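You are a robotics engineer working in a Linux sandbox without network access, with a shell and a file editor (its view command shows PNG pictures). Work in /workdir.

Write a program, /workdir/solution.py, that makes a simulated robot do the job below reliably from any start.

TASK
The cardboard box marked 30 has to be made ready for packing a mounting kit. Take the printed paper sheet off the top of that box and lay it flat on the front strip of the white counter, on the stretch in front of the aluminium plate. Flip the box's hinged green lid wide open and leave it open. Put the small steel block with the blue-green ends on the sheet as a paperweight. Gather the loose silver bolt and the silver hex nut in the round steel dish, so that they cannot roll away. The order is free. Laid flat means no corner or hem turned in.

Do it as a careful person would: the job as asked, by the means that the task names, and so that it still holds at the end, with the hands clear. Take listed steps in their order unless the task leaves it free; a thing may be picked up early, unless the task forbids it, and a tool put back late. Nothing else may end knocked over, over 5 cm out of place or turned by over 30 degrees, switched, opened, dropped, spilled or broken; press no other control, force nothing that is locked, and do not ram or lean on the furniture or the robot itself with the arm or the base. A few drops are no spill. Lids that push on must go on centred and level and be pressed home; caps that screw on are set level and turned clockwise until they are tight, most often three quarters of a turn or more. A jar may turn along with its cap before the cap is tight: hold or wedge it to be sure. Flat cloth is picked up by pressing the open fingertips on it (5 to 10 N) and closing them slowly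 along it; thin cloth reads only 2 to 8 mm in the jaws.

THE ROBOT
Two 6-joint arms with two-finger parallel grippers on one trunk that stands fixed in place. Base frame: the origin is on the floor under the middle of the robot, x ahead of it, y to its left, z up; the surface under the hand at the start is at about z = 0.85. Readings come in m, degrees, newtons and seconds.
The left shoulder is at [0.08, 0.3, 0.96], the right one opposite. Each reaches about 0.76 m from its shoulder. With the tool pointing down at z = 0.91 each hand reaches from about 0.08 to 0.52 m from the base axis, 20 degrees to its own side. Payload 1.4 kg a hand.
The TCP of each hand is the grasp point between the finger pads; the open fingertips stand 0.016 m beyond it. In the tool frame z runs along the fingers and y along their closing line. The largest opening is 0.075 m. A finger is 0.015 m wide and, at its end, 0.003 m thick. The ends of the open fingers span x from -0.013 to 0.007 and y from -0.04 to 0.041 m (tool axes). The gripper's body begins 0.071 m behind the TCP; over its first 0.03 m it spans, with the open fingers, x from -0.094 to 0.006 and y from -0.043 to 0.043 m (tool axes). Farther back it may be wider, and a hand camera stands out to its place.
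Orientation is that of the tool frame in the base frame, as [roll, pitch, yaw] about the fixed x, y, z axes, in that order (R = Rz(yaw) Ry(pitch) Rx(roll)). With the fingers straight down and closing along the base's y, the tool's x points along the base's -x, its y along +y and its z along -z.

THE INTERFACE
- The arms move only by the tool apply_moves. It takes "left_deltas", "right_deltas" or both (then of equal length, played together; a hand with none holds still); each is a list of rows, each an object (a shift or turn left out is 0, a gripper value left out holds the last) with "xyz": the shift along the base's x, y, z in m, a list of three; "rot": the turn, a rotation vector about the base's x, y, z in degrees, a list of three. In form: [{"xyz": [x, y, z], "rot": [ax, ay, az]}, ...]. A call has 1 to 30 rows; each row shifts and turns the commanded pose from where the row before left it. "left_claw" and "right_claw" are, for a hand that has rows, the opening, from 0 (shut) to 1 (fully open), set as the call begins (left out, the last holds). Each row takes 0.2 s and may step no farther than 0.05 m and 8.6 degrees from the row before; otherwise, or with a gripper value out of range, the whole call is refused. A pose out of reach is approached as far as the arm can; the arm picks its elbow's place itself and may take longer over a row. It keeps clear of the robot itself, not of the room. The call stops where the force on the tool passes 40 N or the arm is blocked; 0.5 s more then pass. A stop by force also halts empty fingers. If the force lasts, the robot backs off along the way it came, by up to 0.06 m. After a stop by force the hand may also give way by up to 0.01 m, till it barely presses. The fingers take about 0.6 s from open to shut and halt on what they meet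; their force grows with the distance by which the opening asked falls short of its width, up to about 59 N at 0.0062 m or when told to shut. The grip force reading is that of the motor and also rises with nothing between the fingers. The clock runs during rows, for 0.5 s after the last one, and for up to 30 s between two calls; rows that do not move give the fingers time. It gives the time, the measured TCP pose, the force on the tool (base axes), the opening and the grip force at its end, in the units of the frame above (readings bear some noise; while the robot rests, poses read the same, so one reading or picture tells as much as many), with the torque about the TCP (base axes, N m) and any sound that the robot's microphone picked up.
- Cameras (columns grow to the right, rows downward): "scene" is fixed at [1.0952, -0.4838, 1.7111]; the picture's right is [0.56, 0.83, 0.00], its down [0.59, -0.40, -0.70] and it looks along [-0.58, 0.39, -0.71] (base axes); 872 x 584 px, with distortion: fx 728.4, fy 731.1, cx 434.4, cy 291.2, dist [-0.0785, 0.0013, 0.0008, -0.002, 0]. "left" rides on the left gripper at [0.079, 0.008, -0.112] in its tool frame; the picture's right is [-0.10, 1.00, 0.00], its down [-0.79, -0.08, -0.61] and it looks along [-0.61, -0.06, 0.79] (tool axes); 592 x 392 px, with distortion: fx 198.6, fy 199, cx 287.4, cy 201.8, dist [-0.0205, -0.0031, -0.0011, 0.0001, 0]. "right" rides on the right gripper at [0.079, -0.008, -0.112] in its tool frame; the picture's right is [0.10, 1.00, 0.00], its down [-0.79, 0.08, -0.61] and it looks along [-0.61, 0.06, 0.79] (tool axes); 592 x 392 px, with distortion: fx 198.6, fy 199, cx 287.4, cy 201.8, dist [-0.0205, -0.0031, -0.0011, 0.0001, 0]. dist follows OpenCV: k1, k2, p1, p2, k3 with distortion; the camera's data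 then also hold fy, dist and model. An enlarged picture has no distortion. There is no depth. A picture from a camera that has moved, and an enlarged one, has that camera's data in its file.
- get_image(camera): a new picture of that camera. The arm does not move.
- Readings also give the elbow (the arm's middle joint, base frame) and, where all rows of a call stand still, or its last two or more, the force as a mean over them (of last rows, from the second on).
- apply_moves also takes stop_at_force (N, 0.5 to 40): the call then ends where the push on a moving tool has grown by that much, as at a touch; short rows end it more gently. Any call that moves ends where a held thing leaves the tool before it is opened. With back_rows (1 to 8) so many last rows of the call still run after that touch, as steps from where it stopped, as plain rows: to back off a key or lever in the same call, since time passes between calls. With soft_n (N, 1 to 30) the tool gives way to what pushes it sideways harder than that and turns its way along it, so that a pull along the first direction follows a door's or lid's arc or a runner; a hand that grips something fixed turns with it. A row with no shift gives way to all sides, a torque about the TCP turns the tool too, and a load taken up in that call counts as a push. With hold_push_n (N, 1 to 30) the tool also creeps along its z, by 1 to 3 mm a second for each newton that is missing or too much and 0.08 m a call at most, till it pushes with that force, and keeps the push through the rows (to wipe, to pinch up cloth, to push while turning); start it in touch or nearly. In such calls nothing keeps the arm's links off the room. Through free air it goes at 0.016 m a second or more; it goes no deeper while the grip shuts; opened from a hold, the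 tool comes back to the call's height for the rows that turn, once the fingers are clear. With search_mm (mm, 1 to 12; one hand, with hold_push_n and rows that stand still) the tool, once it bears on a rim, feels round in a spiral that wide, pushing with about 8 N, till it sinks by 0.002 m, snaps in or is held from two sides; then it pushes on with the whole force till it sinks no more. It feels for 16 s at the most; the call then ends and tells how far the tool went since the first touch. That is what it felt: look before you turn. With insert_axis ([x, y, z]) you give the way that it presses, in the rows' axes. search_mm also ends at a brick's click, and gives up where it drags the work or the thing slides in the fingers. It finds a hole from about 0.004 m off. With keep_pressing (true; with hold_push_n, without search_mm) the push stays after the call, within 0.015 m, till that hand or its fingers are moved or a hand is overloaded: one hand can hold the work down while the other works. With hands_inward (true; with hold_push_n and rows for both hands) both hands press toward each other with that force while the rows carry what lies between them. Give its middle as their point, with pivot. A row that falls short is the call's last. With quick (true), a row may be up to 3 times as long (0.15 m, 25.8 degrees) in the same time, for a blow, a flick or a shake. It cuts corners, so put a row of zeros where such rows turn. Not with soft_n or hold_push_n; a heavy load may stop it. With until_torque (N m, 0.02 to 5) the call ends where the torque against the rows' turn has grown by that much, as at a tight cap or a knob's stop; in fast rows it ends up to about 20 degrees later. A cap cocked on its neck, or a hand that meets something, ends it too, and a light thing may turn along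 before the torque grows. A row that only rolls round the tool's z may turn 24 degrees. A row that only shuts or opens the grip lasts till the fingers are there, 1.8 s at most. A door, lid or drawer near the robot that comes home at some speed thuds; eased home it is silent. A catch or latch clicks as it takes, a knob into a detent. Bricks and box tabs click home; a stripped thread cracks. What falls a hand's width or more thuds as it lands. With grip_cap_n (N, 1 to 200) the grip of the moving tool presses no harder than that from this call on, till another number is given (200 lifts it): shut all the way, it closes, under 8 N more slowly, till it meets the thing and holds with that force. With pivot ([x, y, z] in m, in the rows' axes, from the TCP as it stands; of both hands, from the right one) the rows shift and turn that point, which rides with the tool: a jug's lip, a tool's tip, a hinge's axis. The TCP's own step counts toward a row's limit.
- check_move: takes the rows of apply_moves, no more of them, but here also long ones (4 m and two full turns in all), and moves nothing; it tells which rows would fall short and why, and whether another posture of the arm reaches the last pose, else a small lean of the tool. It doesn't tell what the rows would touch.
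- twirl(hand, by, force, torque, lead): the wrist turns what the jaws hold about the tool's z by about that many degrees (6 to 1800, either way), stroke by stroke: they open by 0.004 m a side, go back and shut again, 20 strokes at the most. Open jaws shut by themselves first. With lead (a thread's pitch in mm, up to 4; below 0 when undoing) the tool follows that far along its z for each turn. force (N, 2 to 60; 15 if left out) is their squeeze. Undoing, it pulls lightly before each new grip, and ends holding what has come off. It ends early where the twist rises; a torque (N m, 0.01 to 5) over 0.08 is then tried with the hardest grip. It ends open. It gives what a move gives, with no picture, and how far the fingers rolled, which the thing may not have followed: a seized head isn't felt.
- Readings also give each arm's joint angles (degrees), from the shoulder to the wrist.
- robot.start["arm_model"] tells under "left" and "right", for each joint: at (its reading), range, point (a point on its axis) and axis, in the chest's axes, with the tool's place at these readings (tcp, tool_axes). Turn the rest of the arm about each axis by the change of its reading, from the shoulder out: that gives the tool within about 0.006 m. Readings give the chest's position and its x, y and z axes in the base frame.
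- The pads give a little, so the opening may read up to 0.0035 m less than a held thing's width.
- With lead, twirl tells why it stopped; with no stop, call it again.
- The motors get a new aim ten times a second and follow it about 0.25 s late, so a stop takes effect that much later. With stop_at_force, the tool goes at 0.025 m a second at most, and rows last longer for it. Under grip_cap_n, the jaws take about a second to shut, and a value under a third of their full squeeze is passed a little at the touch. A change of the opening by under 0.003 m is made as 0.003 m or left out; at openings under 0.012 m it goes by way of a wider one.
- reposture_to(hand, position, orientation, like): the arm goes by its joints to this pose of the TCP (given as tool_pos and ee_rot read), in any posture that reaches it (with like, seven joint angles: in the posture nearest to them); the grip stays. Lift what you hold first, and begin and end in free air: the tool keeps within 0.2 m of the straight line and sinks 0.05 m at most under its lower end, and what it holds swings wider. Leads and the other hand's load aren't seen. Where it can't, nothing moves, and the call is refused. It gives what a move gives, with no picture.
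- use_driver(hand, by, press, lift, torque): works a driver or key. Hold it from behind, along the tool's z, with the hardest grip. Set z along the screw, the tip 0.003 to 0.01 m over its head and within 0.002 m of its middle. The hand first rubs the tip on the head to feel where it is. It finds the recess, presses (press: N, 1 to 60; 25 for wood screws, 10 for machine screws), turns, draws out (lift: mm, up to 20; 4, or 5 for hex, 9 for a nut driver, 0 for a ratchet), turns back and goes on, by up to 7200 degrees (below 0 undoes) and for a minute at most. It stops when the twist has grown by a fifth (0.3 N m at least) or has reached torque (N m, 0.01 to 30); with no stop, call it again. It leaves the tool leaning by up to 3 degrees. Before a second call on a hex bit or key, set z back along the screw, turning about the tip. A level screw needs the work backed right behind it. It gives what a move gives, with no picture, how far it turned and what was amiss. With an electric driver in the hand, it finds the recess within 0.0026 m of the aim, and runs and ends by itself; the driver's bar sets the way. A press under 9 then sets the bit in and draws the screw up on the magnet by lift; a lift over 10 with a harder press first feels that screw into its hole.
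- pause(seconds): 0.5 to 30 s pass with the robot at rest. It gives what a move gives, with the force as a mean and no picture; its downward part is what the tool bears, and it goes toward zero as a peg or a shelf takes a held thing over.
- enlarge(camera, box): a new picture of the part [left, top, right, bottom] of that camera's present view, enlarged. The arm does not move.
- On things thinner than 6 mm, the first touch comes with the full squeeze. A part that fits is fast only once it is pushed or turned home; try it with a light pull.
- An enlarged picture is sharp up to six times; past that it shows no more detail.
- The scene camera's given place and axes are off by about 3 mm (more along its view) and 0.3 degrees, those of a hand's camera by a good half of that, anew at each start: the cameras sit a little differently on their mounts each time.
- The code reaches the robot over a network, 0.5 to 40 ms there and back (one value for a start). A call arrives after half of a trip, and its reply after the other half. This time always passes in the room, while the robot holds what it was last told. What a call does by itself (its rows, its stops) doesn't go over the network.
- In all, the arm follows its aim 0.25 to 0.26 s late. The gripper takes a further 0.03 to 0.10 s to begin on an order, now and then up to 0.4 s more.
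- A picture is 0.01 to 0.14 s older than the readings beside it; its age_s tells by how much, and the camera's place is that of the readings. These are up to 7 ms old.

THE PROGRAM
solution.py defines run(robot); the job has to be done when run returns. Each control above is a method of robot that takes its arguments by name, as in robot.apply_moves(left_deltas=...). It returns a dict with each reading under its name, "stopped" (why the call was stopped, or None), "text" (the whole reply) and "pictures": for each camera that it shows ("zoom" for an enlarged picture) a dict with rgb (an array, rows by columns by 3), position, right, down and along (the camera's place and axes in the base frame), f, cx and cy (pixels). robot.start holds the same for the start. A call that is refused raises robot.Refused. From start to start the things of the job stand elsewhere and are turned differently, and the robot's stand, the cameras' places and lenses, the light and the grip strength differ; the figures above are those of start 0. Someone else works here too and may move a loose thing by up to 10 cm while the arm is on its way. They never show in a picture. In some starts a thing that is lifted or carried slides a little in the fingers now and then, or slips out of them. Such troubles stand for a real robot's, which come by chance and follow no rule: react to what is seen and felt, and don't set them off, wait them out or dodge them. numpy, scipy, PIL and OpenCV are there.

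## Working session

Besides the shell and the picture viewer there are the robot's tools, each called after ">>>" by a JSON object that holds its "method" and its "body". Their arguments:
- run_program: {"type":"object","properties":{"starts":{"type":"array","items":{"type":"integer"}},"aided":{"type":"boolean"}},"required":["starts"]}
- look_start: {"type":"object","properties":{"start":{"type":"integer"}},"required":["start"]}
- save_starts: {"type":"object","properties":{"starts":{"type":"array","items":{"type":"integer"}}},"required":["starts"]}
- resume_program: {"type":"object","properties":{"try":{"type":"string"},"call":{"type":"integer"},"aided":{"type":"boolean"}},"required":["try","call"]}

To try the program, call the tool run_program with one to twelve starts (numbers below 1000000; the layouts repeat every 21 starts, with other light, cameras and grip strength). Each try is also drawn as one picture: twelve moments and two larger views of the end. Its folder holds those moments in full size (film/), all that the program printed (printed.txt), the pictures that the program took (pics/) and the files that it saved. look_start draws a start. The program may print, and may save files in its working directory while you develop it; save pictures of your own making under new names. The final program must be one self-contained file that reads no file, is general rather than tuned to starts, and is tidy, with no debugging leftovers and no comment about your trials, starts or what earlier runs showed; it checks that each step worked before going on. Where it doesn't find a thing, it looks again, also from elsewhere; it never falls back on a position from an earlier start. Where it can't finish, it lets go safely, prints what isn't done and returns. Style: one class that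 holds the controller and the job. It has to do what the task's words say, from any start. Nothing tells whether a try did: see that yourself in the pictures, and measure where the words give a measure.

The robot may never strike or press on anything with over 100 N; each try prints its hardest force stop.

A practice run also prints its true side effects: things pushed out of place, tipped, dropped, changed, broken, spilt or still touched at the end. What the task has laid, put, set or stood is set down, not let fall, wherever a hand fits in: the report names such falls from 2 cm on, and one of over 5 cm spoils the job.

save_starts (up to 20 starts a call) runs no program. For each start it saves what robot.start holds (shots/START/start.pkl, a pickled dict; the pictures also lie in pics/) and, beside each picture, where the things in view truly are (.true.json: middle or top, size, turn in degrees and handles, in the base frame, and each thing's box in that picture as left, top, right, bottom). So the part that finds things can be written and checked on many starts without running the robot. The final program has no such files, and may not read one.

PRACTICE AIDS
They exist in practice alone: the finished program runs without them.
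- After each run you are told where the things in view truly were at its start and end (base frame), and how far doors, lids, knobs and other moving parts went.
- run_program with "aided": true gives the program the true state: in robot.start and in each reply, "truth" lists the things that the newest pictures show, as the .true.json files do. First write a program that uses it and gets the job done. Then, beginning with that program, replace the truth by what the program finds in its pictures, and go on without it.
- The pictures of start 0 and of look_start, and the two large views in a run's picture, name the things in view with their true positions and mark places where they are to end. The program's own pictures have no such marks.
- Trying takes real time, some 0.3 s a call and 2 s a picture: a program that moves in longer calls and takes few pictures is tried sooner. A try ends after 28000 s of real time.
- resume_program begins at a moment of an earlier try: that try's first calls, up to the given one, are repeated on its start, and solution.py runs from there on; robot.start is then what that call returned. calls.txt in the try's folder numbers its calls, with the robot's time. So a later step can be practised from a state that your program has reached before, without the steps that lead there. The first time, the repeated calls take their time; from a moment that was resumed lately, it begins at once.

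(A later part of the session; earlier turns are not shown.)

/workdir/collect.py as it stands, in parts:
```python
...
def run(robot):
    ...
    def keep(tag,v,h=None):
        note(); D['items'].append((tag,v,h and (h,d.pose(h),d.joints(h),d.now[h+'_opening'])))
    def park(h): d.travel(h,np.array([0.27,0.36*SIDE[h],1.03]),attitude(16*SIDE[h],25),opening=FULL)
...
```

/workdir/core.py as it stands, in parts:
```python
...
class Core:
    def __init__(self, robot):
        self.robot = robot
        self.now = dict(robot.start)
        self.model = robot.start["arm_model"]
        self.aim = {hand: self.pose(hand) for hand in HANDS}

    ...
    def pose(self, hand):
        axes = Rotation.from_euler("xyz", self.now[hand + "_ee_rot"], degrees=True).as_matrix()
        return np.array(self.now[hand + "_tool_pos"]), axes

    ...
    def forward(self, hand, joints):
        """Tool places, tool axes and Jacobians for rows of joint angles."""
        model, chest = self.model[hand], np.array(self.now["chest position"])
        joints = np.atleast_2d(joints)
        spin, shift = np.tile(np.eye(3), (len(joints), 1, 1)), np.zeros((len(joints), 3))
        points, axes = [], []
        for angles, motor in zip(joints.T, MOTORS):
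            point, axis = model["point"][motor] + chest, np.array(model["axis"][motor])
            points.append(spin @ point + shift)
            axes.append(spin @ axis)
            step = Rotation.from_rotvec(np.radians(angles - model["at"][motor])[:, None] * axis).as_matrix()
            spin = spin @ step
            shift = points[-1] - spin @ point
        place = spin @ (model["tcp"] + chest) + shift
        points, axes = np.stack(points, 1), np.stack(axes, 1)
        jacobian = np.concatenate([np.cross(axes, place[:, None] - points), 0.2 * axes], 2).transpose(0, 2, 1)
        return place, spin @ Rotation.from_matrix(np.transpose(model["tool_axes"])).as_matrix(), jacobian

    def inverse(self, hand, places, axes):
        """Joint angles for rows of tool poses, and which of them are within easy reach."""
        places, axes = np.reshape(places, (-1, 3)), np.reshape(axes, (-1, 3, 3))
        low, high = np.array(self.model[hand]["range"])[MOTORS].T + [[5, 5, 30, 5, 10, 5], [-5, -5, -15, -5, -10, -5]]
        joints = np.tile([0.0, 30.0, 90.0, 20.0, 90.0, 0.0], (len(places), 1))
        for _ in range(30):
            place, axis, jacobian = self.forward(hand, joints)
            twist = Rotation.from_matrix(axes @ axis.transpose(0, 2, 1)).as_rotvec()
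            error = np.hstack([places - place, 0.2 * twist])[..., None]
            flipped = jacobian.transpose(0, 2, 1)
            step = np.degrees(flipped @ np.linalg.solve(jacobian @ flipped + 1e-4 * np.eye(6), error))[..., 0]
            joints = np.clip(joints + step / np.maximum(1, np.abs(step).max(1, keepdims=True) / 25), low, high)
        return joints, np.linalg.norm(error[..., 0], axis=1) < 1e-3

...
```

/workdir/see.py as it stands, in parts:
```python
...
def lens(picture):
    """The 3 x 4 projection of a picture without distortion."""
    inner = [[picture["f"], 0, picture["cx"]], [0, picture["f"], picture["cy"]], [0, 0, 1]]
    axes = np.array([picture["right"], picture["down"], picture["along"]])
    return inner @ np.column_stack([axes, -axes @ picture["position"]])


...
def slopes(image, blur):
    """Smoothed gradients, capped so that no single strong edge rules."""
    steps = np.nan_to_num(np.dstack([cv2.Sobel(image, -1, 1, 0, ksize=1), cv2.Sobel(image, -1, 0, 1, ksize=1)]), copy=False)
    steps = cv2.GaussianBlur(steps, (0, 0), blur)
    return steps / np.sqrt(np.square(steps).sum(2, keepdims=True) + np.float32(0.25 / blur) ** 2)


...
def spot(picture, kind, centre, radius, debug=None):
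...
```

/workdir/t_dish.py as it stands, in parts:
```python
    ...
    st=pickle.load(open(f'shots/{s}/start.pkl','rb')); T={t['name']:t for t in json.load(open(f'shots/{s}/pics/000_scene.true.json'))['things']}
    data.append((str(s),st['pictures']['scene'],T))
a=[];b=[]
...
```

View /workdir/tmp/a.png

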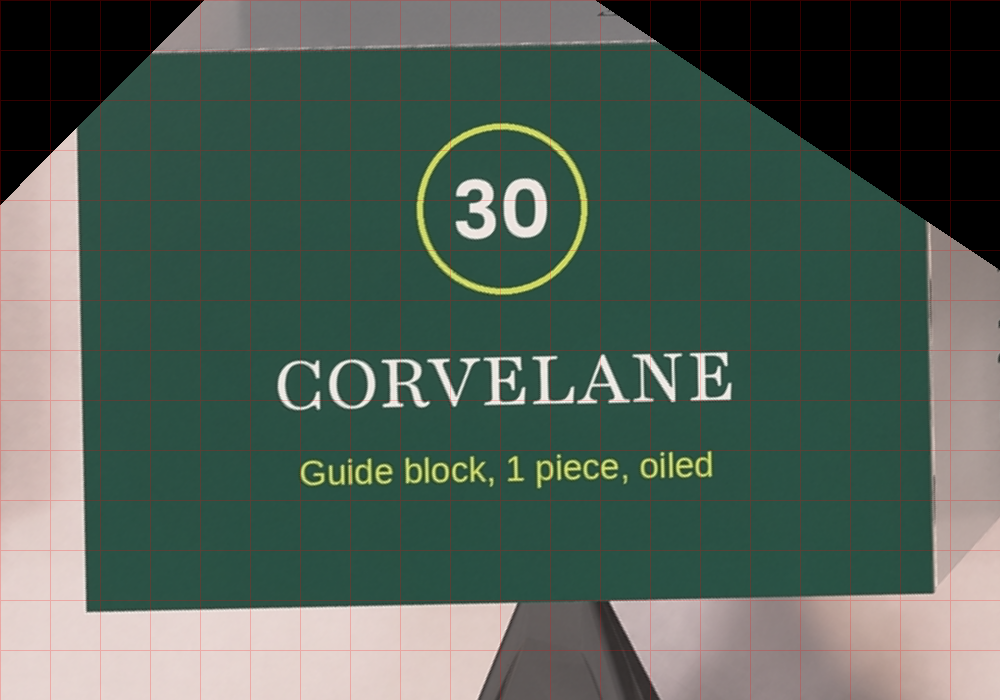

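```bash
cd /workdir; cat > job.py <<'EOF'
"""Make the box marked 30 ready for packing: bolt and nut into the dish, sheet onto the counter,
lid wide open, block onto the sheet.

Poses are 4 x 4 matrices in the base frame, in metres; angles are in degrees. A thing's own x axis
points away from the robot when it stands square to it.
"""
from functools import partial
from types import SimpleNamespace

import cv2
import numpy as np
from scipy import ndimage
from scipy.spatial.transform import Rotation

HANDS = ("left", "right")
SIDE = {"left": 1, "right": -1}
MOTORS = [0, 1, 3, 4, 5, 6]
TRIES = 5

AHEAD, LEFT, UP = np.eye(3)
FULL = 0.075
TIP = np.array([0.0, 0.0, 0.016])
PINCH = np.array([0.0, 0.0, 0.012])

COUNTER = 0.85
RIM = 0.892
BOX_TOP = 0.917
BOX_DEPTH = 0.111
SHEET_DEPTH, SHEET_WIDTH = 0.107, 0.165
OVERHANG = 0.038


# ---------------------------------------------------------------------------------------- geometry

def turn(axis, degrees):
    """Rotation matrices about an axis."""
    return Rotation.from_rotvec(np.multiply.outer(np.ravel(degrees), axis), degrees=True).as_matrix().reshape(
        np.shape(degrees) + (3, 3))


def attitude(yaw, pitch, roll=0.0, lean=0.0):
    """Tool axes: fingers pitched from straight down toward the bearing yaw, leant sideways, and rolled."""
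    return turn(UP, yaw) @ turn(AHEAD, lean) @ turn(-LEFT, pitch) @ np.diag([-1, 1, -1]) @ turn(UP, roll)


def frame(place=(0, 0, 0), axes=np.eye(3), anchor=(0, 0, 0)):
    """Poses with these axes whose own point anchor lies at place."""
    origin = place - axes @ anchor
    pose = np.zeros(origin.shape[:-1] + (4, 4))
    pose[..., :3, :3], pose[..., :3, 3], pose[..., 3, 3] = axes, origin, 1
    return pose


def moved(pose, shift=(0, 0, 0), spin=np.eye(3)):
    """Poses shifted along the base's axes and turned on the spot."""
    return frame(pose[..., :3, 3] + shift, spin @ pose[..., :3, :3])


def outside(pose, points):
    """Points of a pose's own frame, in the base frame."""
    return np.asarray(points) @ pose[:3, :3].T + pose[:3, 3]


def inside(pose, points):
    """Points of the base frame, in a pose's own frame."""
    return (np.asarray(points) - pose[:3, 3]) @ pose[:3, :3]


def heading(pose):
    return np.degrees(np.arctan2(pose[1, 0], pose[0, 0]))


def apart(pose, other):
    """The level distance between two poses."""
    return np.linalg.norm(pose[:2, 3] - other[:2, 3])


def lattice(*ranges):
    """All combinations of the given values, one to a row."""
    return np.stack(np.meshgrid(*ranges, indexing="ij"), -1).reshape(-1, len(ranges)).astype(float)


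def fingers(opening):
    """Points on the two fingers, in the tool frame."""
    across, through, back = lattice(np.linspace(0, 1, 4), [0, 1], [0, 0.1, 0.25, 0.5, 0.75, 1]).T
    finger = np.column_stack([0.005 - across * (0.011 + 0.083 * back ** 1.2),
                              opening / 2 + through * (0.003 + 0.02 * back), TIP[2] - 0.081 * back])
    return finger, finger * [1, -1, 1]


def standing(places, axes, opening):
    """Tool poses that pinch at these places, with the lowest fingertip as high as they are."""
    lowest = ((np.vstack(fingers(opening)) - PINCH) @ axes[..., 2, :, None]).min(-2)
    return frame(places - lowest * UP, axes, PINCH)


CIRCLE = turn(UP, np.arange(0, 360, 15))[:, :, 0]
PALM = lattice(np.linspace(-0.094, 0.006, 5), np.linspace(-0.043, 0.043, 4), [-0.071, -0.1])
HAND_CAMERA = np.vstack([lattice([0.096], [-0.03, 0.03], [-0.099]), lattice([0.06, 0.11], [-0.03, 0.03], [-0.12])])
WRIST = np.vstack([0.042 * CIRCLE[::3] + [-0.044, 0, z] for z in (-0.14, -0.19)])


# ---------------------------------------------------------------------------- what things look like

def artwork(width, height, bars, discs=()):
    """Log brightness of a printed face, a pixel to the millimetre, from bars and discs of some darkness."""
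    ink = np.zeros((4 * height, 4 * width), np.float32)
    for left, top, right, bottom, darkness in bars:
        ink[round(4 * top):round(4 * bottom), round(4 * left):round(4 * right)] = darkness
    for column, row, radius, darkness in discs:
        cv2.circle(ink, (round(4 * column), round(4 * row)), round(4 * radius), darkness, -1)
    return np.log(1 - cv2.resize(ink, (width, height), interpolation=cv2.INTER_AREA))


SHEET_PRINT = artwork(165, 107, [
    (8.5, 8, 35.5, 13.5, .36), (38.5, 8, 52.5, 13.5, .36), (55.5, 8, 80.5, 13.5, .36), (83, 8, 106.5, 13.5, .36),
    (121.5, 9, 156.5, 13, .2), (8.5, 19.75, 157, 20.5, .7), (8.5, 91.5, 121, 95, .15),
    (13.25, 38.25, 77, 49.25, .7), (23.25, 49, 67.25, 67.75, .7), (13.75, 38.75, 76.5, 48.75, .08),
    (23.75, 48, 66.75, 67.25, .08), (34.25, 49.75, 56.25, 67.75, .7), (34.75, 50.25, 55.75, 68, 0),
    (37, 52.5, 53.5, 76, .65), (12, 75.75, 78, 76.5, .7), (11, 76.5, 77, 80, .1),
    (110, 28.5, 140, 32.5, .3), (110, 34, 143.5, 38, .3), (110, 46.5, 147, 50.5, .3),
    (110, 52.5, 144.5, 56.5, .3), (110, 65, 149, 69, .3), (110, 71, 155, 75, .3)],
    [(102.5, 33.2, 4.5, .55), (102.5, 51.5, 4.5, .55), (102.5, 69.7, 4.5, .55)])
FRONT_PRINT = artwork(168, 61, [
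    (0, 0, 45.5, 61, .6), (45.5, 0, 47.5, 61, .2), (13.5, 9, 33.5, 16, .45), (9, 27, 37.5, 44.5, .15),
    (9, 30.5, 18, 41, .45), (22, 27, 24, 44.5, .6), (28, 30.5, 34, 41, .6), (56, 12.5, 93, 20.5, .27),
    (97, 12.5, 132, 20.5, .27), (55.5, 26.5, 132.5, 31, .12), (56, 45.5, 104.5, 51.5, .15),
    (121, 38, 161.5, 56.5, -.08), (123.5, 39, 157.5, 52, .25), (125, 52, 156, 55, .15)])
LID_PRINT = artwork(180, 123, [(6, 6, 174, 117, .6), (45, 68, 135, 78, .35), (49, 88.5, 131, 93.5, .45)],
                    [(90, 38.5, 17, .15), (90, 38.5, 15.75, .6), (85.5, 38.5, 5, .25), (94.5, 38.5, 5, .25)])
BOX_FRONT = frame([-BOX_DEPTH / 2, 0, -0.0305], turn(LEFT, -90))

# The height of a part's middle, its convex pieces, the yaws in which it looks different, the width
# at which it is gripped and the opening with which the fingers come down round it.
PARTS = {
    "nut": SimpleNamespace(
        middle=0.004, pieces=[np.vstack([0.0086 * CIRCLE + z * UP for z in (-0.004, 0.004)])],
        yaws=[0], width=0.017, opening=0.045),
    "bolt": SimpleNamespace(
        middle=0.007, pieces=[lattice([-0.029, 0.022], [-0.004, 0.004], [-0.004, 0.003]),
                              lattice([0.022, 0.029], [-0.0075, 0.0075], [-0.005, 0.008])],
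        yaws=range(0, 360, 5), width=0.010, opening=0.04),
    "block": SimpleNamespace(
        middle=0.010, pieces=[lattice([-0.018, 0.018], [-0.0235, 0.0235], [-0.002, 0.009]),
                              lattice([-0.0235, 0.0235], [-0.016, 0.016], [-0.008, 0.007])],
        yaws=range(0, 180, 5), width=0.047, opening=FULL),
}
# Half the length, half the width and the height of what the hands have to keep clear of.
BULK = {"nut": (0.009, 0.009, 0.008), "bolt": (0.029, 0.008, 0.017), "block": (0.025, 0.024, 0.019),
        "box": (BOX_DEPTH / 2, 0.084, BOX_TOP - COUNTER)}


# ------------------------------------------------------------------------------------------- vision

def lens(picture):
    """The 3 x 4 projection of a picture."""
    inner = [[picture["f"], 0, picture["cx"]], [0, picture["f"], picture["cy"]], [0, 0, 1]]
    axes = np.array([picture["right"], picture["down"], picture["along"]])
    return inner @ np.column_stack([axes, -axes @ picture["position"]])


def project(projection, points):
    spots = np.asarray(points) @ projection[:, :3].T + projection[:, 3]
    return spots[..., :2] / np.maximum(spots[..., 2:], 1e-3)


def develop(rgb, projection, hidden):
    """A view: brightness, sharp edges and tint of a picture, each blank where it is hidden."""
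    rgb = rgb.astype(np.float32) + 10
    grey = np.log(rgb.mean(2))
    bright = grey >= np.percentile(grey, 70)
    steps = [125 * cv2.Sobel(cv2.GaussianBlur(grey, (0, 0), 0.8), -1, *order) for order in ((1, 0), (0, 1))]
    floor = max(16, 4 * np.median(np.hypot(*steps)[bright]))
    edges = np.float32(cv2.Canny(*np.int16(steps), floor, 2 * floor, L2gradient=True) > 0)
    edges = np.minimum(1, 2.5 * cv2.GaussianBlur(edges, (0, 0), 0.7))
    tint = np.log(cv2.GaussianBlur(rgb, (0, 0), 1) / np.median(rgb[bright], 0))
    grey[hidden] = edges[hidden] = tint[hidden] = np.nan
    return SimpleNamespace(grey=grey, edges=edges, tint=tint, projection=projection,
                           eye=-np.linalg.solve(projection[:, :3], projection[:, 3]))


def rectify(image, view, pose, shape, grain):
    """The x-y plane of a pose as a picture with x up and y to the left; NaN where it is not seen."""
    rows, columns = shape
    grid = grain * np.array([[0, -1, (rows - 1) / 2], [-1, 0, (columns - 1) / 2], [0, 0, 0], [0, 0, 1 / grain]])
    return cv2.warpPerspective(image, view.projection @ pose @ grid, (columns, rows),
                               flags=cv2.INTER_LINEAR | cv2.WARP_INVERSE_MAP, borderValue=[np.nan] * 3)


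def peak(scores, pose, grain):
    """The highest score in a rectified map round a pose, and the pose at which it lies."""
    offset = (np.array(scores.shape) - 1) / 2 - np.unravel_index(scores.argmax(), scores.shape)
    return scores.max(), pose @ frame([*(grain * offset), 0])


def slopes(image, blur, cap=0.25):
    """Smoothed gradients, capped so that no single strong edge rules."""
    steps = np.dstack([cv2.Sobel(image, -1, *order, ksize=1) for order in ((1, 0), (0, 1))])
    steps = cv2.GaussianBlur(np.nan_to_num(steps, copy=False), (0, 0), blur)
    return steps / np.sqrt(np.square(steps).sum(2, keepdims=True) + np.float32(cap / blur) ** 2)


def fit(view, faces, spread, rounds):
    """How well faces(parameters), pairs of a print and its pose, can be made to match a view, and by what parameters."""
    random, spread = np.random.default_rng(0), np.array(spread, float)
    mean, scatter = 0 * spread, np.diag(spread ** 2)

    def likeness(parameters):
        seen = [slopes(rectify(view.grey, view, pose, art.shape, 0.001), blur) for art, pose in faces(parameters)]
        return np.mean([np.vdot(a, b) / np.sqrt(np.vdot(a, a) * np.vdot(b, b) + 1e-6) for a, b in zip(seen, models)])

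    for blur in np.geomspace(5, 1.2, rounds):
        models = [slopes(art, blur) for art, _ in faces(mean)]
        tries = random.multivariate_normal(mean, scatter, 20 * len(spread))
        scores = [likeness(each) - 0.002 * np.sum((each / spread) ** 2) for each in tries]
        best = tries[np.argsort(scores)[-len(tries) // 6:]]
        scatter = 0.3 * scatter + 0.7 * (best - mean).T @ (best - mean) / len(best)
        mean = best.mean(0)
    return likeness(mean), mean


def spot_print(view, art, centre, radius):
    """Score and pose of a print that lies level near a centre."""
    model = slopes(cv2.resize(art, None, fx=0.5, fy=0.5, interpolation=cv2.INTER_AREA), 1.5)
    shape, found = np.add(model.shape[:2], 2 * int(radius / 0.002)), []
    for level in frame(centre, turn(UP, np.arange(0, 360, 6))):
        seen = slopes(rectify(view.grey, view, level, shape, 0.002), 1.5) + np.float32(0.03)
        found.append(peak(cv2.matchTemplate(seen, model, cv2.TM_CCORR_NORMED), level, 0.002))
    rough = max(found, key=lambda each: each[0])[1]

    def placed(change):
        return moved(rough, [*change[:2], 0], turn(UP, change[2]))

    score, change = fit(view, lambda change: [(art, placed(change))], [0.002, 0.002, 2], 8)
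    return score, placed(change)


def spot_rim(view, centre, radius, scales):
    """Score and pose of the dish's round rim near a centre."""
    level, span = frame([*centre[:2], RIM]), 2 * int(radius / 0.0015) + 121
    steps = slopes(rectify(view.grey, view, level, (span, span), 0.0015), 0.7, 0.06) @ [1, 1j]
    seen = np.float32(np.dstack([(steps ** 2).real, (steps ** 2).imag]))
    offsets, found = np.add.outer(1j * np.arange(-60, 61), np.arange(-60, 61)), []
    for scale in scales:
        ring = np.exp(2j * np.angle(offsets) - (np.abs(offsets) - 49 * scale) ** 2 / 2)
        model = np.float32(np.dstack([ring.real, ring.imag]) / np.abs(ring).sum())
        found.append(peak(cv2.matchTemplate(seen, model, cv2.TM_CCORR), level, 0.0015))
    return max(found, key=lambda each: each[0])


def spot_part(view, kind, centre, radius, scales):
    """Scores and poses, best first, of shapes like a part's on plain ground near a centre."""
    part, grain = PARTS[kind], 0.001 if radius < 0.1 else 0.0015
    level = frame([*centre[:2], COUNTER + part.middle])
    size = 2 * int((1.5 * np.abs(np.vstack(part.pieces)).max() + 0.014) / grain) + 1
    span = 2 * int(radius / grain) + size
    edges = np.nan_to_num(rectify(view.edges, view, level, (2 * span, 2 * span), grain / 2)) > 0.4
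    edges = cv2.morphologyEx(np.uint8(edges), cv2.MORPH_CLOSE, np.ones((round(0.007 / grain) | 1,) * 2))
    gaps = ndimage.label(1 - edges)[0]
    solid = edges | (np.bincount(gaps.ravel())[gaps] * (grain / 2) ** 2 < 4 * BULK[kind][0] * BULK[kind][1])
    solid = cv2.resize(np.float32(solid), (span, span), interpolation=cv2.INTER_AREA)

    eye, tried, maps = view.eye - level[:3, 3], lattice(part.yaws, scales), []
    for yaw, scale in tried:
        shape = np.zeros((size, size), np.uint8)
        for piece in part.pieces:
            rays = scale * piece @ turn(UP, yaw).T - eye
            pixels = size // 2 - (eye - rays * eye[2] / rays[:, 2:])[:, 1::-1] / grain
            cv2.fillConvexPoly(shape, cv2.convexHull(np.int32(8 * pixels + 0.5)), 1, shift=3)
        away = grain * cv2.distanceTransform(1 - shape, cv2.DIST_L2, 3)
        border = (away > grain) & (away < 0.008)
        maps.append(cv2.matchTemplate(solid, np.float32(shape / shape.sum() - 1.5 * border / border.sum()), cv2.TM_CCORR))
    scores, choices, found = np.max(maps, 0), np.argmax(maps, 0), []
    for row, column in np.argwhere((scores == ndimage.maximum_filter(scores, size // 2)) & (scores > 0.2)):
        shift = grain * np.array([len(scores) // 2 - row, len(scores) // 2 - column, 0])
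        pose = moved(level, shift, turn(UP, tried[choices[row, column], 0]))
        tint = np.nan_to_num(rectify(view.tint, view, moved(pose, 0.005 * UP), (50, 50), 0.001))
        teal = np.maximum(0, tint[..., 1:].min(2) - tint[..., 0] - 0.3)
        if (teal.mean() > 0.02) == (kind == "block"):
            sideways = teal[12:-12, np.r_[:8, -8:0]].sum() > teal[np.r_[:8, -8:0], 12:-12].sum()
            found.append((scores[row, column], moved(pose, spin=turn(UP, 90 * (sideways and kind == "block")))))
    return sorted(found, key=lambda each: -each[0])


def hinged(box, angle):
    """The lid's pose at an angle: origin on the hinge, free edge along -x, outer side along z."""
    return box @ frame([BOX_DEPTH / 2, 0, 0], turn(LEFT, angle))


def lid_angle(view, box):
    """How far the lid stands open."""
    raise NotImplementedError


# ------------------------------------------------------------------------------------------ the job

class Job:
    """The controller and the job. A step that goes wrong raises RuntimeError and is begun afresh."""

    def __init__(self, robot):
        self.robot = robot
        self.now = dict(robot.start)
        self.error = {hand: np.eye(4) for hand in HANDS}
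        self.aim = {hand: self.pose(hand) for hand in HANDS}
        self.opening = dict.fromkeys(HANDS, FULL)
        self.mount = {hand: lens(robot.start["pictures"][hand]) @ self.pose(hand) for hand in HANDS}
        self.busy = set(HANDS)
        self.held = {}
        self.things = {}
        self.bench = None

    # --- arms

    def reading(self, hand):
        axes = Rotation.from_euler("xyz", self.now[hand + "_ee_rot"], degrees=True).as_matrix()
        return frame(np.array(self.now[hand + "_tool_pos"]), axes)

    def pose(self, hand):
        """Where the tool is: its reading, corrected by what has been seen and felt."""
        return moved(self.reading(hand), self.error[hand][:3, 3], self.error[hand][:3, :3])

    def correct(self, hand, shift, spin=np.eye(3)):
        self.error[hand] = moved(self.error[hand], shift, spin)
        self.aim[hand] = moved(self.aim[hand], shift, spin)

    def forward(self, hand, joints):
        """Tool poses and Jacobians for rows of joint angles."""
        model, chest = self.robot.start["arm_model"][hand], np.array(self.now["chest position"])
        spin, shift, points, axes = np.tile(np.eye(3), (len(joints), 1, 1)), 0, [], []
        for angles, motor in zip(joints.T, MOTORS):
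            point, axis = model["point"][motor] + chest, np.array(model["axis"][motor])
            points.append(spin @ point + shift)
            axes.append(spin @ axis)
            spin = spin @ turn(axis, angles - model["at"][motor])
            shift = points[-1] - spin @ point
        place, points, axes = spin @ (model["tcp"] + chest) + shift, np.stack(points, 1), np.stack(axes, 1)
        jacobian = np.concatenate([np.cross(axes, place[:, None] - points), 0.2 * axes], 2).transpose(0, 2, 1)
        return frame(place, spin @ Rotation.from_matrix(np.transpose(model["tool_axes"])).as_matrix()), jacobian

    def inverse(self, hand, poses):
        """Joint angles for rows of tool poses, and which of them are within easy reach."""
        limits = np.array(self.robot.start["arm_model"][hand]["range"])[MOTORS].T
        low, high = limits + [[5, 5, 30, 5, 10, 5], [-5, -5, -15, -5, -10, -5]]
        joints = np.tile([0.0, 30.0, 90.0, 20.0, 90.0, 0.0], (len(poses), 1))
        for _ in range(20):
            reached, jacobian = self.forward(hand, joints)
            twist = Rotation.from_matrix(poses[:, :3, :3] @ reached[:, :3, :3].transpose(0, 2, 1)).as_rotvec()
            error = np.hstack([(poses - reached)[:, :3, 3], 0.2 * twist])
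            flipped = jacobian.transpose(0, 2, 1)
            step = np.degrees(flipped @ np.linalg.solve(jacobian @ flipped + 1e-4 * np.eye(6), error[..., None]))[..., 0]
            joints = np.clip(joints + step / np.maximum(1, np.abs(step).max(1, keepdims=True) / 25), low, high)
        return joints, np.linalg.norm(error, axis=1) < 1e-3

    def follow(self, hand, poses, step=0.02, opening=None):
        """Lead the commanded pose through poses, at most step to a row."""
        rows, last = [], self.aim[hand]
        for pose in poses:
            shift = (pose - last)[:3, 3]
            twist = Rotation.from_matrix(pose[:3, :3] @ last[:3, :3].T).as_rotvec(degrees=True)
            count = int(np.ceil(max(np.linalg.norm(shift) / step, np.linalg.norm(twist) / min(8, 400 * step), 1e-6)))
            rows += [{"xyz": (shift / count).tolist(), "rot": (twist @ self.error[hand][:3, :3] / count).tolist()}] * count
            last = pose
        self.opening[hand] = self.opening[hand] if opening is None else opening
        self.busy.add(hand)
        for first in range(0, len(rows), 30):
            reply = self.robot.apply_moves(**{hand + "_deltas": rows[first:first + 30],
                                              hand + "_claw": self.opening[hand] / FULL})
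            self.now.update(reply)
            if reply["stopped"]:
                self.aim[hand] = self.pose(hand)
                raise RuntimeError(f"the {hand} hand was stopped ({reply['stopped']})")
        self.aim[hand] = last

    def nudge(self, hand, shift, step=0.01):
        self.follow(hand, [moved(self.aim[hand], shift)], step)

    def grip(self, hand, opening):
        """Set the fingers and return the width at which they come to rest."""
        self.follow(hand, [self.aim[hand]] * 4, opening=opening)
        return self.now[hand + "_opening"]

    def settle(self, hand, pose, within=0.002, step=0.015):
        """Go to a pose through free air and make up for the sag and friction of the joints."""
        self.follow(hand, [pose], step)
        for _ in range(5):
            error = (pose - self.pose(hand))[:3, 3]
            if np.linalg.norm(error) < within or np.linalg.norm((self.aim[hand] - pose)[:3, 3] + error) > 0.025:
                break
            self.nudge(hand, 1.2 * error)

    def touch(self, hand, depth):
        """Lower the hand until it sinks no more, by depth at the most."""
        heights = [self.pose(hand)[2, 3]]
        while len(heights) < 4 or heights[-3] - heights[-1] > 0.004:
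            if heights[0] - heights[-1] > depth:
                raise RuntimeError(f"the {hand} hand felt nothing under it")
            self.nudge(hand, -0.004 * UP)
            heights.append(self.pose(hand)[2, 3])

    # --- keeping clear of things

    def relief(self, points, skip):
        """The height of what stands on the counter at these points, with sloping skirts for safety."""
        shapes = []
        for kind, pose in self.things.items():
            x, y, _ = np.moveaxis(np.abs(inside(pose, points)), -1, 0)
            if kind == "dish":
                shapes.append((np.abs(np.hypot(x, y) - 0.067) - 0.008, RIM - COUNTER))
            elif kind in BULK and kind not in skip:
                shapes.append((np.maximum(x - BULK[kind][0], y - BULK[kind][1]), BULK[kind][2]))
        if self.bench is not None and "box" not in skip:
            # The plate and the laptops begin abreast of the box's front; the tool rack stands to its right.
            x, y, _ = np.moveaxis(inside(self.bench, points), -1, 0)
            shapes += [(-0.06 - x, 0.015), (np.maximum(-0.02 - x, y + 0.125), 0.25)]
        return np.max([0 * points[..., 0]] + [height * np.clip(1 - away / 0.012, 0, 1) for away, height in shapes], 0)

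    def room(self, poses, opening, skip=(), load=0.0):
        """How far the hand clears everything but the counter under its fingers and its load, of that radius."""
        body = np.vstack([PALM, HAND_CAMERA, WRIST, *fingers(opening)])
        points = body @ np.swapaxes(poses[..., :3, :3], -1, -2) + poses[..., None, :3, 3]
        points = np.concatenate([points, (poses @ [*TIP, 1])[..., None, :3] + load * CIRCLE], -2)
        ground = self.relief(points, skip)
        bare = (ground == 0) & (np.arange(ground.shape[-1]) >= len(PALM) + len(HAND_CAMERA) + len(WRIST))
        return np.where(bare, 1, points[..., 2] - COUNTER - ground).min(-1)

    def rate(self, hand, ways, opening, skip=(), load=0.0):
        """A cost for each of some options; ways holds a row of poses for every stage that they pass."""
        ways = np.array(ways)
        reachable = self.inverse(hand, ways.reshape(-1, 4, 4))[1].reshape(ways.shape[:2]).all(0)
        costs = np.full(len(reachable), np.inf)
        room = self.room(ways[:, reachable], opening, skip, load).min(0)
        costs[reachable] = np.where(room < -0.02, np.inf, 2000 * np.maximum(0, 0.018 - room))
        return costs

    def travel(self, hand, goal, opening=None, margin=0.03):
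        """Go to a pose by the joints, rising over whatever is in the way."""
        start, end = self.inverse(hand, np.array([self.aim[hand], goal]))[0]
        shares = np.linspace(0, 1, int(np.abs(end - start).max() / 3) + 2)[:, None]
        path = self.forward(hand, start + shares * (end - start))[0]
        held = [self.held[hand]] if hand in self.held else []
        load = BULK[held[0]][0] if held else 0
        lifts = np.clip(margin - self.room(path, self.opening[hand], held, load), 0, 0.1)
        self.follow(hand, [*moved(path, np.outer(ndimage.maximum_filter1d(lifts, 3), UP)), goal], 0.04, opening)

    def withdraw(self):
        """Set down whatever is held, and take the hands out of the way and out of the picture."""
        for hand in sorted(self.busy):
            if hand in self.held:
                kind = self.held.pop(hand)
                if kind in PARTS and self.now[hand + "_opening"] > 0.003:
                    self.touch(hand, 0.12)
                self.grip(hand, min(FULL, self.now[hand + "_opening"] + 0.015))
            free = moved(self.aim[hand], 0.025 * UP)
            self.follow(hand, [free, free @ frame([0, 0, -0.05])])
            self.travel(hand, frame([0.27, 0.36 * SIDE[hand], 1.03], attitude(16 * SIDE[hand], 25)))
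            self.correct(hand, -self.error[hand][:3, 3], self.error[hand][:3, :3].T)
            self.busy.remove(hand)

    # --- looking

    def look(self, camera, point, radius):
        """A view of what lies within radius of a point."""
        wide = self.robot.start["pictures"][camera]
        size = np.array(wide["rgb"].shape[1::-1])
        projection = self.mount[camera] @ np.linalg.inv(self.pose(camera)) if camera in HANDS else lens(wide)
        share = np.clip(2 * radius * wide["f"] / max(projection[2] @ [*point, 1], 0.01) / size[1], 1 / 6, 1)
        corner = np.clip(project(projection, point) - share * size / 2, 0, (1 - share) * size)
        box = [int(value) for value in (*corner, *(corner + share * size))]
        picture = self.robot.enlarge(camera=camera, box=box)["pictures"]["zoom"]
        projection, hidden = lens(picture), np.zeros(picture["rgb"].shape[:2], np.uint8)
        if camera in HANDS:
            projection = projection @ self.reading(camera)
            for piece in (*fingers(self.now[camera + "_opening"]), PALM):
                padded = (piece[:, None] + 0.003 * lattice(*[(-1, 1)] * 3)).reshape(-1, 3)
                cv2.fillConvexPoly(hidden, cv2.convexHull(np.int32(project(projection, padded))), 1)
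            projection = projection @ np.linalg.inv(self.pose(camera))
        return develop(picture["rgb"], projection, hidden > 0)

    def glimpse(self, camera, kind, centre, radius):
        """Scores and poses, best first, of what looks like a thing within radius of a centre."""
        centre = np.array([*centre[:2], {"dish": RIM, "sheet": COUNTER, "box": BOX_TOP}.get(kind, COUNTER + 0.007)])
        view = self.look(camera, centre, radius + (0.025 if kind in PARTS else 0.08))
        if kind == "dish":
            return [spot_rim(view, centre, radius, np.arange(0.84, 1.17, 0.02) if camera in HANDS else [1])]
        if kind == "box":
            return sorted((spot_print(view, art, centre, radius) for art in (SHEET_PRINT, LID_PRINT)), key=lambda each: -each[0])
        if kind == "sheet":
            levels = (centre + 0.001 * UP, [*centre[:2], BOX_TOP + 0.001])
            return sorted((spot_print(view, SHEET_PRINT, level, radius) for level in levels), key=lambda each: -each[0])
        return spot_part(view, kind, centre, radius, [0.86, 0.93, 1, 1.08, 1.16] if camera in HANDS else [1])

    def sight(self, camera, kind, centre, radius):
        """Look closely for a thing; note where it is and tell whether it was seen."""
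        for score, pose in self.glimpse(camera, kind, centre, radius)[:1]:
            if score > 0.45:
                self.things[kind] = pose
                return True
        return False

    def lookouts(self):
        """Cameras and places to search with; a hand is taken to its lookout before it is named."""
        middle = frame([0.65, 0, COUNTER]) if self.bench is None else self.bench
        for y in (0, -0.28, 0.28, -0.56, 0.56):
            yield "scene", outside(middle, [-0.17, y, 0]), 0.2
        for y in (-0.1, -0.3, -0.5, 0.1, 0.3, 0.5):
            centre = outside(middle, [-0.15, y, 0])
            hand = "left" if centre[1] > 0 else "right"
            if self.busy - {hand}:
                self.withdraw()
            bearing = self.bearing(hand, centre)
            self.travel(hand, frame([*centre[:2], 0.97] + [0, 0, 0] if False else np.array([centre[0] - 0.02, centre[1], 0.97]), attitude(bearing, 25)))
            yield hand, centre, 0.13

    def find(self, kind):
        """Look for a thing where it was last seen, then all along the counter, then from above it."""
        if kind in self.things and self.sight("scene", kind, self.things[kind][:3, 3], 0.03):
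            return self.things[kind]
        self.things.pop(kind, None)
        for camera, centre, radius in self.lookouts():
            for score, pose in self.glimpse(camera, kind, centre, radius)[:3]:
                taken = any(apart(pose, self.things[other]) < 0.02 for other in PARTS if other in self.things)
                if score > 0.25 and not (taken and kind in PARTS) and self.sight(camera, kind, pose[:3, 3], 0.015):
                    self.withdraw()
                    return self.things[kind]
        raise RuntimeError(f"the {kind} is nowhere to be seen")

    def align(self, hand, prints=()):
        """Correct a hand's pose by its view of the box's front and of further prints with known poses."""
        box, pose = self.things["box"], self.pose(hand)
        view = self.look(hand, outside(box, [-0.05, 0.015 * SIDE[hand], -0.02]), 0.11)

        def change(parameters):
            return parameters[:3], Rotation.from_rotvec(parameters[3:], degrees=True).as_matrix()

        def faces(parameters):
            warp = pose @ np.linalg.inv(moved(pose, *change(parameters)))
            return [(art, warp @ face) for art, face in ((FRONT_PRINT, box @ BOX_FRONT), *prints)]

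        score, parameters = fit(view, faces, [0.01, 0.01, 0.008, 2.5, 2.5, 2.5], 24)
        if score < 0.45:
            raise RuntimeError("the box is not where it was")
        self.correct(hand, *change(parameters))

    # --- picking and placing

    def bearing(self, hand, places):
        """The direction in which places lie from a shoulder."""
        offset = places - np.add(self.robot.start["arm_model"][hand]["point"][0], self.now["chest position"])
        return np.degrees(np.arctan2(offset[..., 1], offset[..., 0]))

    def plan_drops(self, hand, kind, grasps, goals):
        """For each grasp, the cost and pose of the best way to set the part down; goals: x, y, z, cost."""
        index, goal, twist = lattice(range(len(grasps)), range(len(goals)), (0, -25, 25)).astype(int).T
        places = goals[goal, :3]
        swing = turn(UP, self.bearing(hand, places) - self.bearing(hand, grasps[index, :3, 3]) + twist)
        drops = standing(places, swing @ grasps[index, :3, :3], PARTS[kind].width)
        costs = self.rate(hand, [drops, moved(drops, 0.06 * UP)], PARTS[kind].width + 0.012, [kind], BULK[kind][0])
        costs = (costs + goals[goal, 3] + 0.1 * np.abs(twist)).reshape(len(grasps), -1)
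        return costs.min(1), drops.reshape(len(grasps), -1, 4, 4)[range(len(grasps)), costs.argmin(1)]

    def plan_grasp(self, kind, goals):
        """The hand and pose with which a part is best picked up and taken to one of the goals."""
        thing, opening = self.things[kind], PARTS[kind].opening
        yaws = {"nut": range(0, 360, 15), "bolt": np.add.outer((0, 180), range(-24, 25, 12)).ravel(),
                "block": range(0, 360, 90)}[kind]
        yaw, pitch, lean = lattice(yaws, range(0, 45, 5), range(-30, 31, 10) if kind == "bolt" else [0]).T
        grasps = standing(np.array([*thing[:2, 3], COUNTER]), attitude(heading(thing) + yaw, pitch, 0, lean), opening)
        askew = np.abs((yaw + 90) % 180 - 90) * {"nut": 0, "bolt": 0.7, "block": 0.2}[kind]
        plans = []
        for hand in HANDS:
            costs = self.rate(hand, [grasps, moved(grasps, 0.07 * UP), moved(grasps, 0.015 * AHEAD)], opening, [kind])
            costs += pitch + 1.2 * np.abs(lean) + askew
            costs += 0.05 * np.abs((heading(thing) + yaw - self.bearing(hand, thing[:3, 3]) + 180) % 360 - 180)
            options = [index for index in np.argsort(costs)[:60] if costs[index] < np.inf]
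            if options:
                costs = costs[options] + self.plan_drops(hand, kind, grasps[options], goals)[0]
                plans.append((costs.min(), hand, grasps[options[costs.argmin()]]))
        if not plans or min(plans)[0] == np.inf:
            raise RuntimeError(f"no hand can take the {kind} to its place")
        return min(plans)[1:]

    def pick(self, kind, goals):
        """Pick a part up so that it can be taken to one of the goals; return the hand that holds it."""
        hand, grasp = self.plan_grasp(kind, goals)
        part, yaw = PARTS[kind], heading(self.things[kind])

        def aim_again(radius):
            if not self.sight(hand, kind, self.things[kind][:3, 3], radius):
                raise RuntimeError(f"the {kind} is not where it was")
            period = 90 if kind == "block" else 180
            twist = (kind != "nut") * ((heading(self.things[kind]) - yaw + period / 2) % period - period / 2)
            if abs(twist) > 20:
                raise RuntimeError(f"the {kind} has been turned")
            return standing(np.array([*self.things[kind][:2, 3], COUNTER]), turn(UP, twist) @ grasp[:3, :3], part.opening)

        self.travel(hand, moved(grasp, 0.07 * UP), part.opening)
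        self.follow(hand, [moved(grasp, 0.03 * UP)])
        lag = (self.aim[hand] - self.pose(hand))[:3, 3] * [1, 1, 0]
        goal = aim_again(0.04)
        for _ in range(4):
            self.follow(hand, [moved(goal, lag + 0.035 * UP), moved(goal, lag + 0.012 * UP)], 0.012)
            self.touch(hand, 0.045)
            self.correct(hand, (goal - self.pose(hand))[2, 3] * UP)
            lag = (self.aim[hand] - self.pose(hand))[:3, 3] * [1, 1, 0]
            goal = aim_again(0.035)
            miss = (goal - self.pose(hand))[:3, 3] @ turn(UP, heading(goal))
            if abs(miss[0]) < (0.003 if kind == "nut" else 0.006) and abs(miss[1]) < 0.006:
                break
            self.nudge(hand, 0.035 * UP, 0.012)
        self.grip(hand, part.width + 0.01)
        if kind == "block":
            self.settle(hand, moved(self.pose(hand), 0.005 * UP))
        else:
            self.nudge(hand, -0.005 * UP)
        self.held[hand] = kind
        self.grip(hand, 0)
        self.nudge(hand, 0.035 * UP)
        self.check_hold(hand)
        return hand

    def check_hold(self, hand):
        kind = self.held[hand]
        if self.now[hand + "_opening"] < (0.5 * PARTS[kind].width if kind in PARTS else 0.0004):
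            raise RuntimeError(f"the {kind} is not between the fingers")

    def carry(self, hand, goals, height):
        """Take the held part to height above the best of the goals; return the pose in which it is to be set down."""
        costs, drops = self.plan_drops(hand, self.held[hand], self.aim[hand][None], goals)
        if costs[0] == np.inf:
            raise RuntimeError(f"the place for the {self.held[hand]} is out of reach")
        self.travel(hand, moved(drops[0], height * UP), margin=0.018)
        self.check_hold(hand)
        return drops[0]

    def set_down(self, hand, drop):
        """Lower the held part until it rests, and let it go."""
        self.follow(hand, [moved(drop, 0.015 * UP)], 0.012)
        self.touch(hand, 0.05)
        self.check_hold(hand)
        kind, pose = self.held.pop(hand), self.pose(hand)
        self.things[kind] = frame([*outside(pose, PINCH)[:2], COUNTER + PARTS[kind].middle], turn(UP, heading(pose)))
        self.grip(hand, self.now[hand + "_opening"] + 0.012)
        self.nudge(hand, 0.045 * UP)

    # --- bolt and nut

    def stowed(self, kind):
        return apart(self.find("dish"), self.find(kind)) < 0.06

    def stow(self, kind):
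        def goals():
            offsets = np.vstack([[0, 0, 0], 0.026 * CIRCLE[::4]])
            places = [*self.things["dish"][:2, 3], COUNTER + 0.002] + offsets
            return np.column_stack([places, 200 * np.linalg.norm(offsets, axis=1)])

        hand = self.pick(kind, goals())
        drop = self.carry(hand, goals(), RIM - COUNTER + 0.014)
        before = self.things["dish"]
        if not self.sight(hand, "dish", before[:3, 3], 0.13):
            raise RuntimeError("the dish is not where it was")
        if apart(before, self.things["dish"]) > 0.008:
            drop = self.carry(hand, goals(), RIM - COUNTER + 0.014)
        self.set_down(hand, drop)

    # --- sheet

    def box_hand(self):
        return "left" if self.things["box"][1, 3] > 0 else "right"

    def at_box(self, hand, place, pitch, anchor=TIP, yaw=10):
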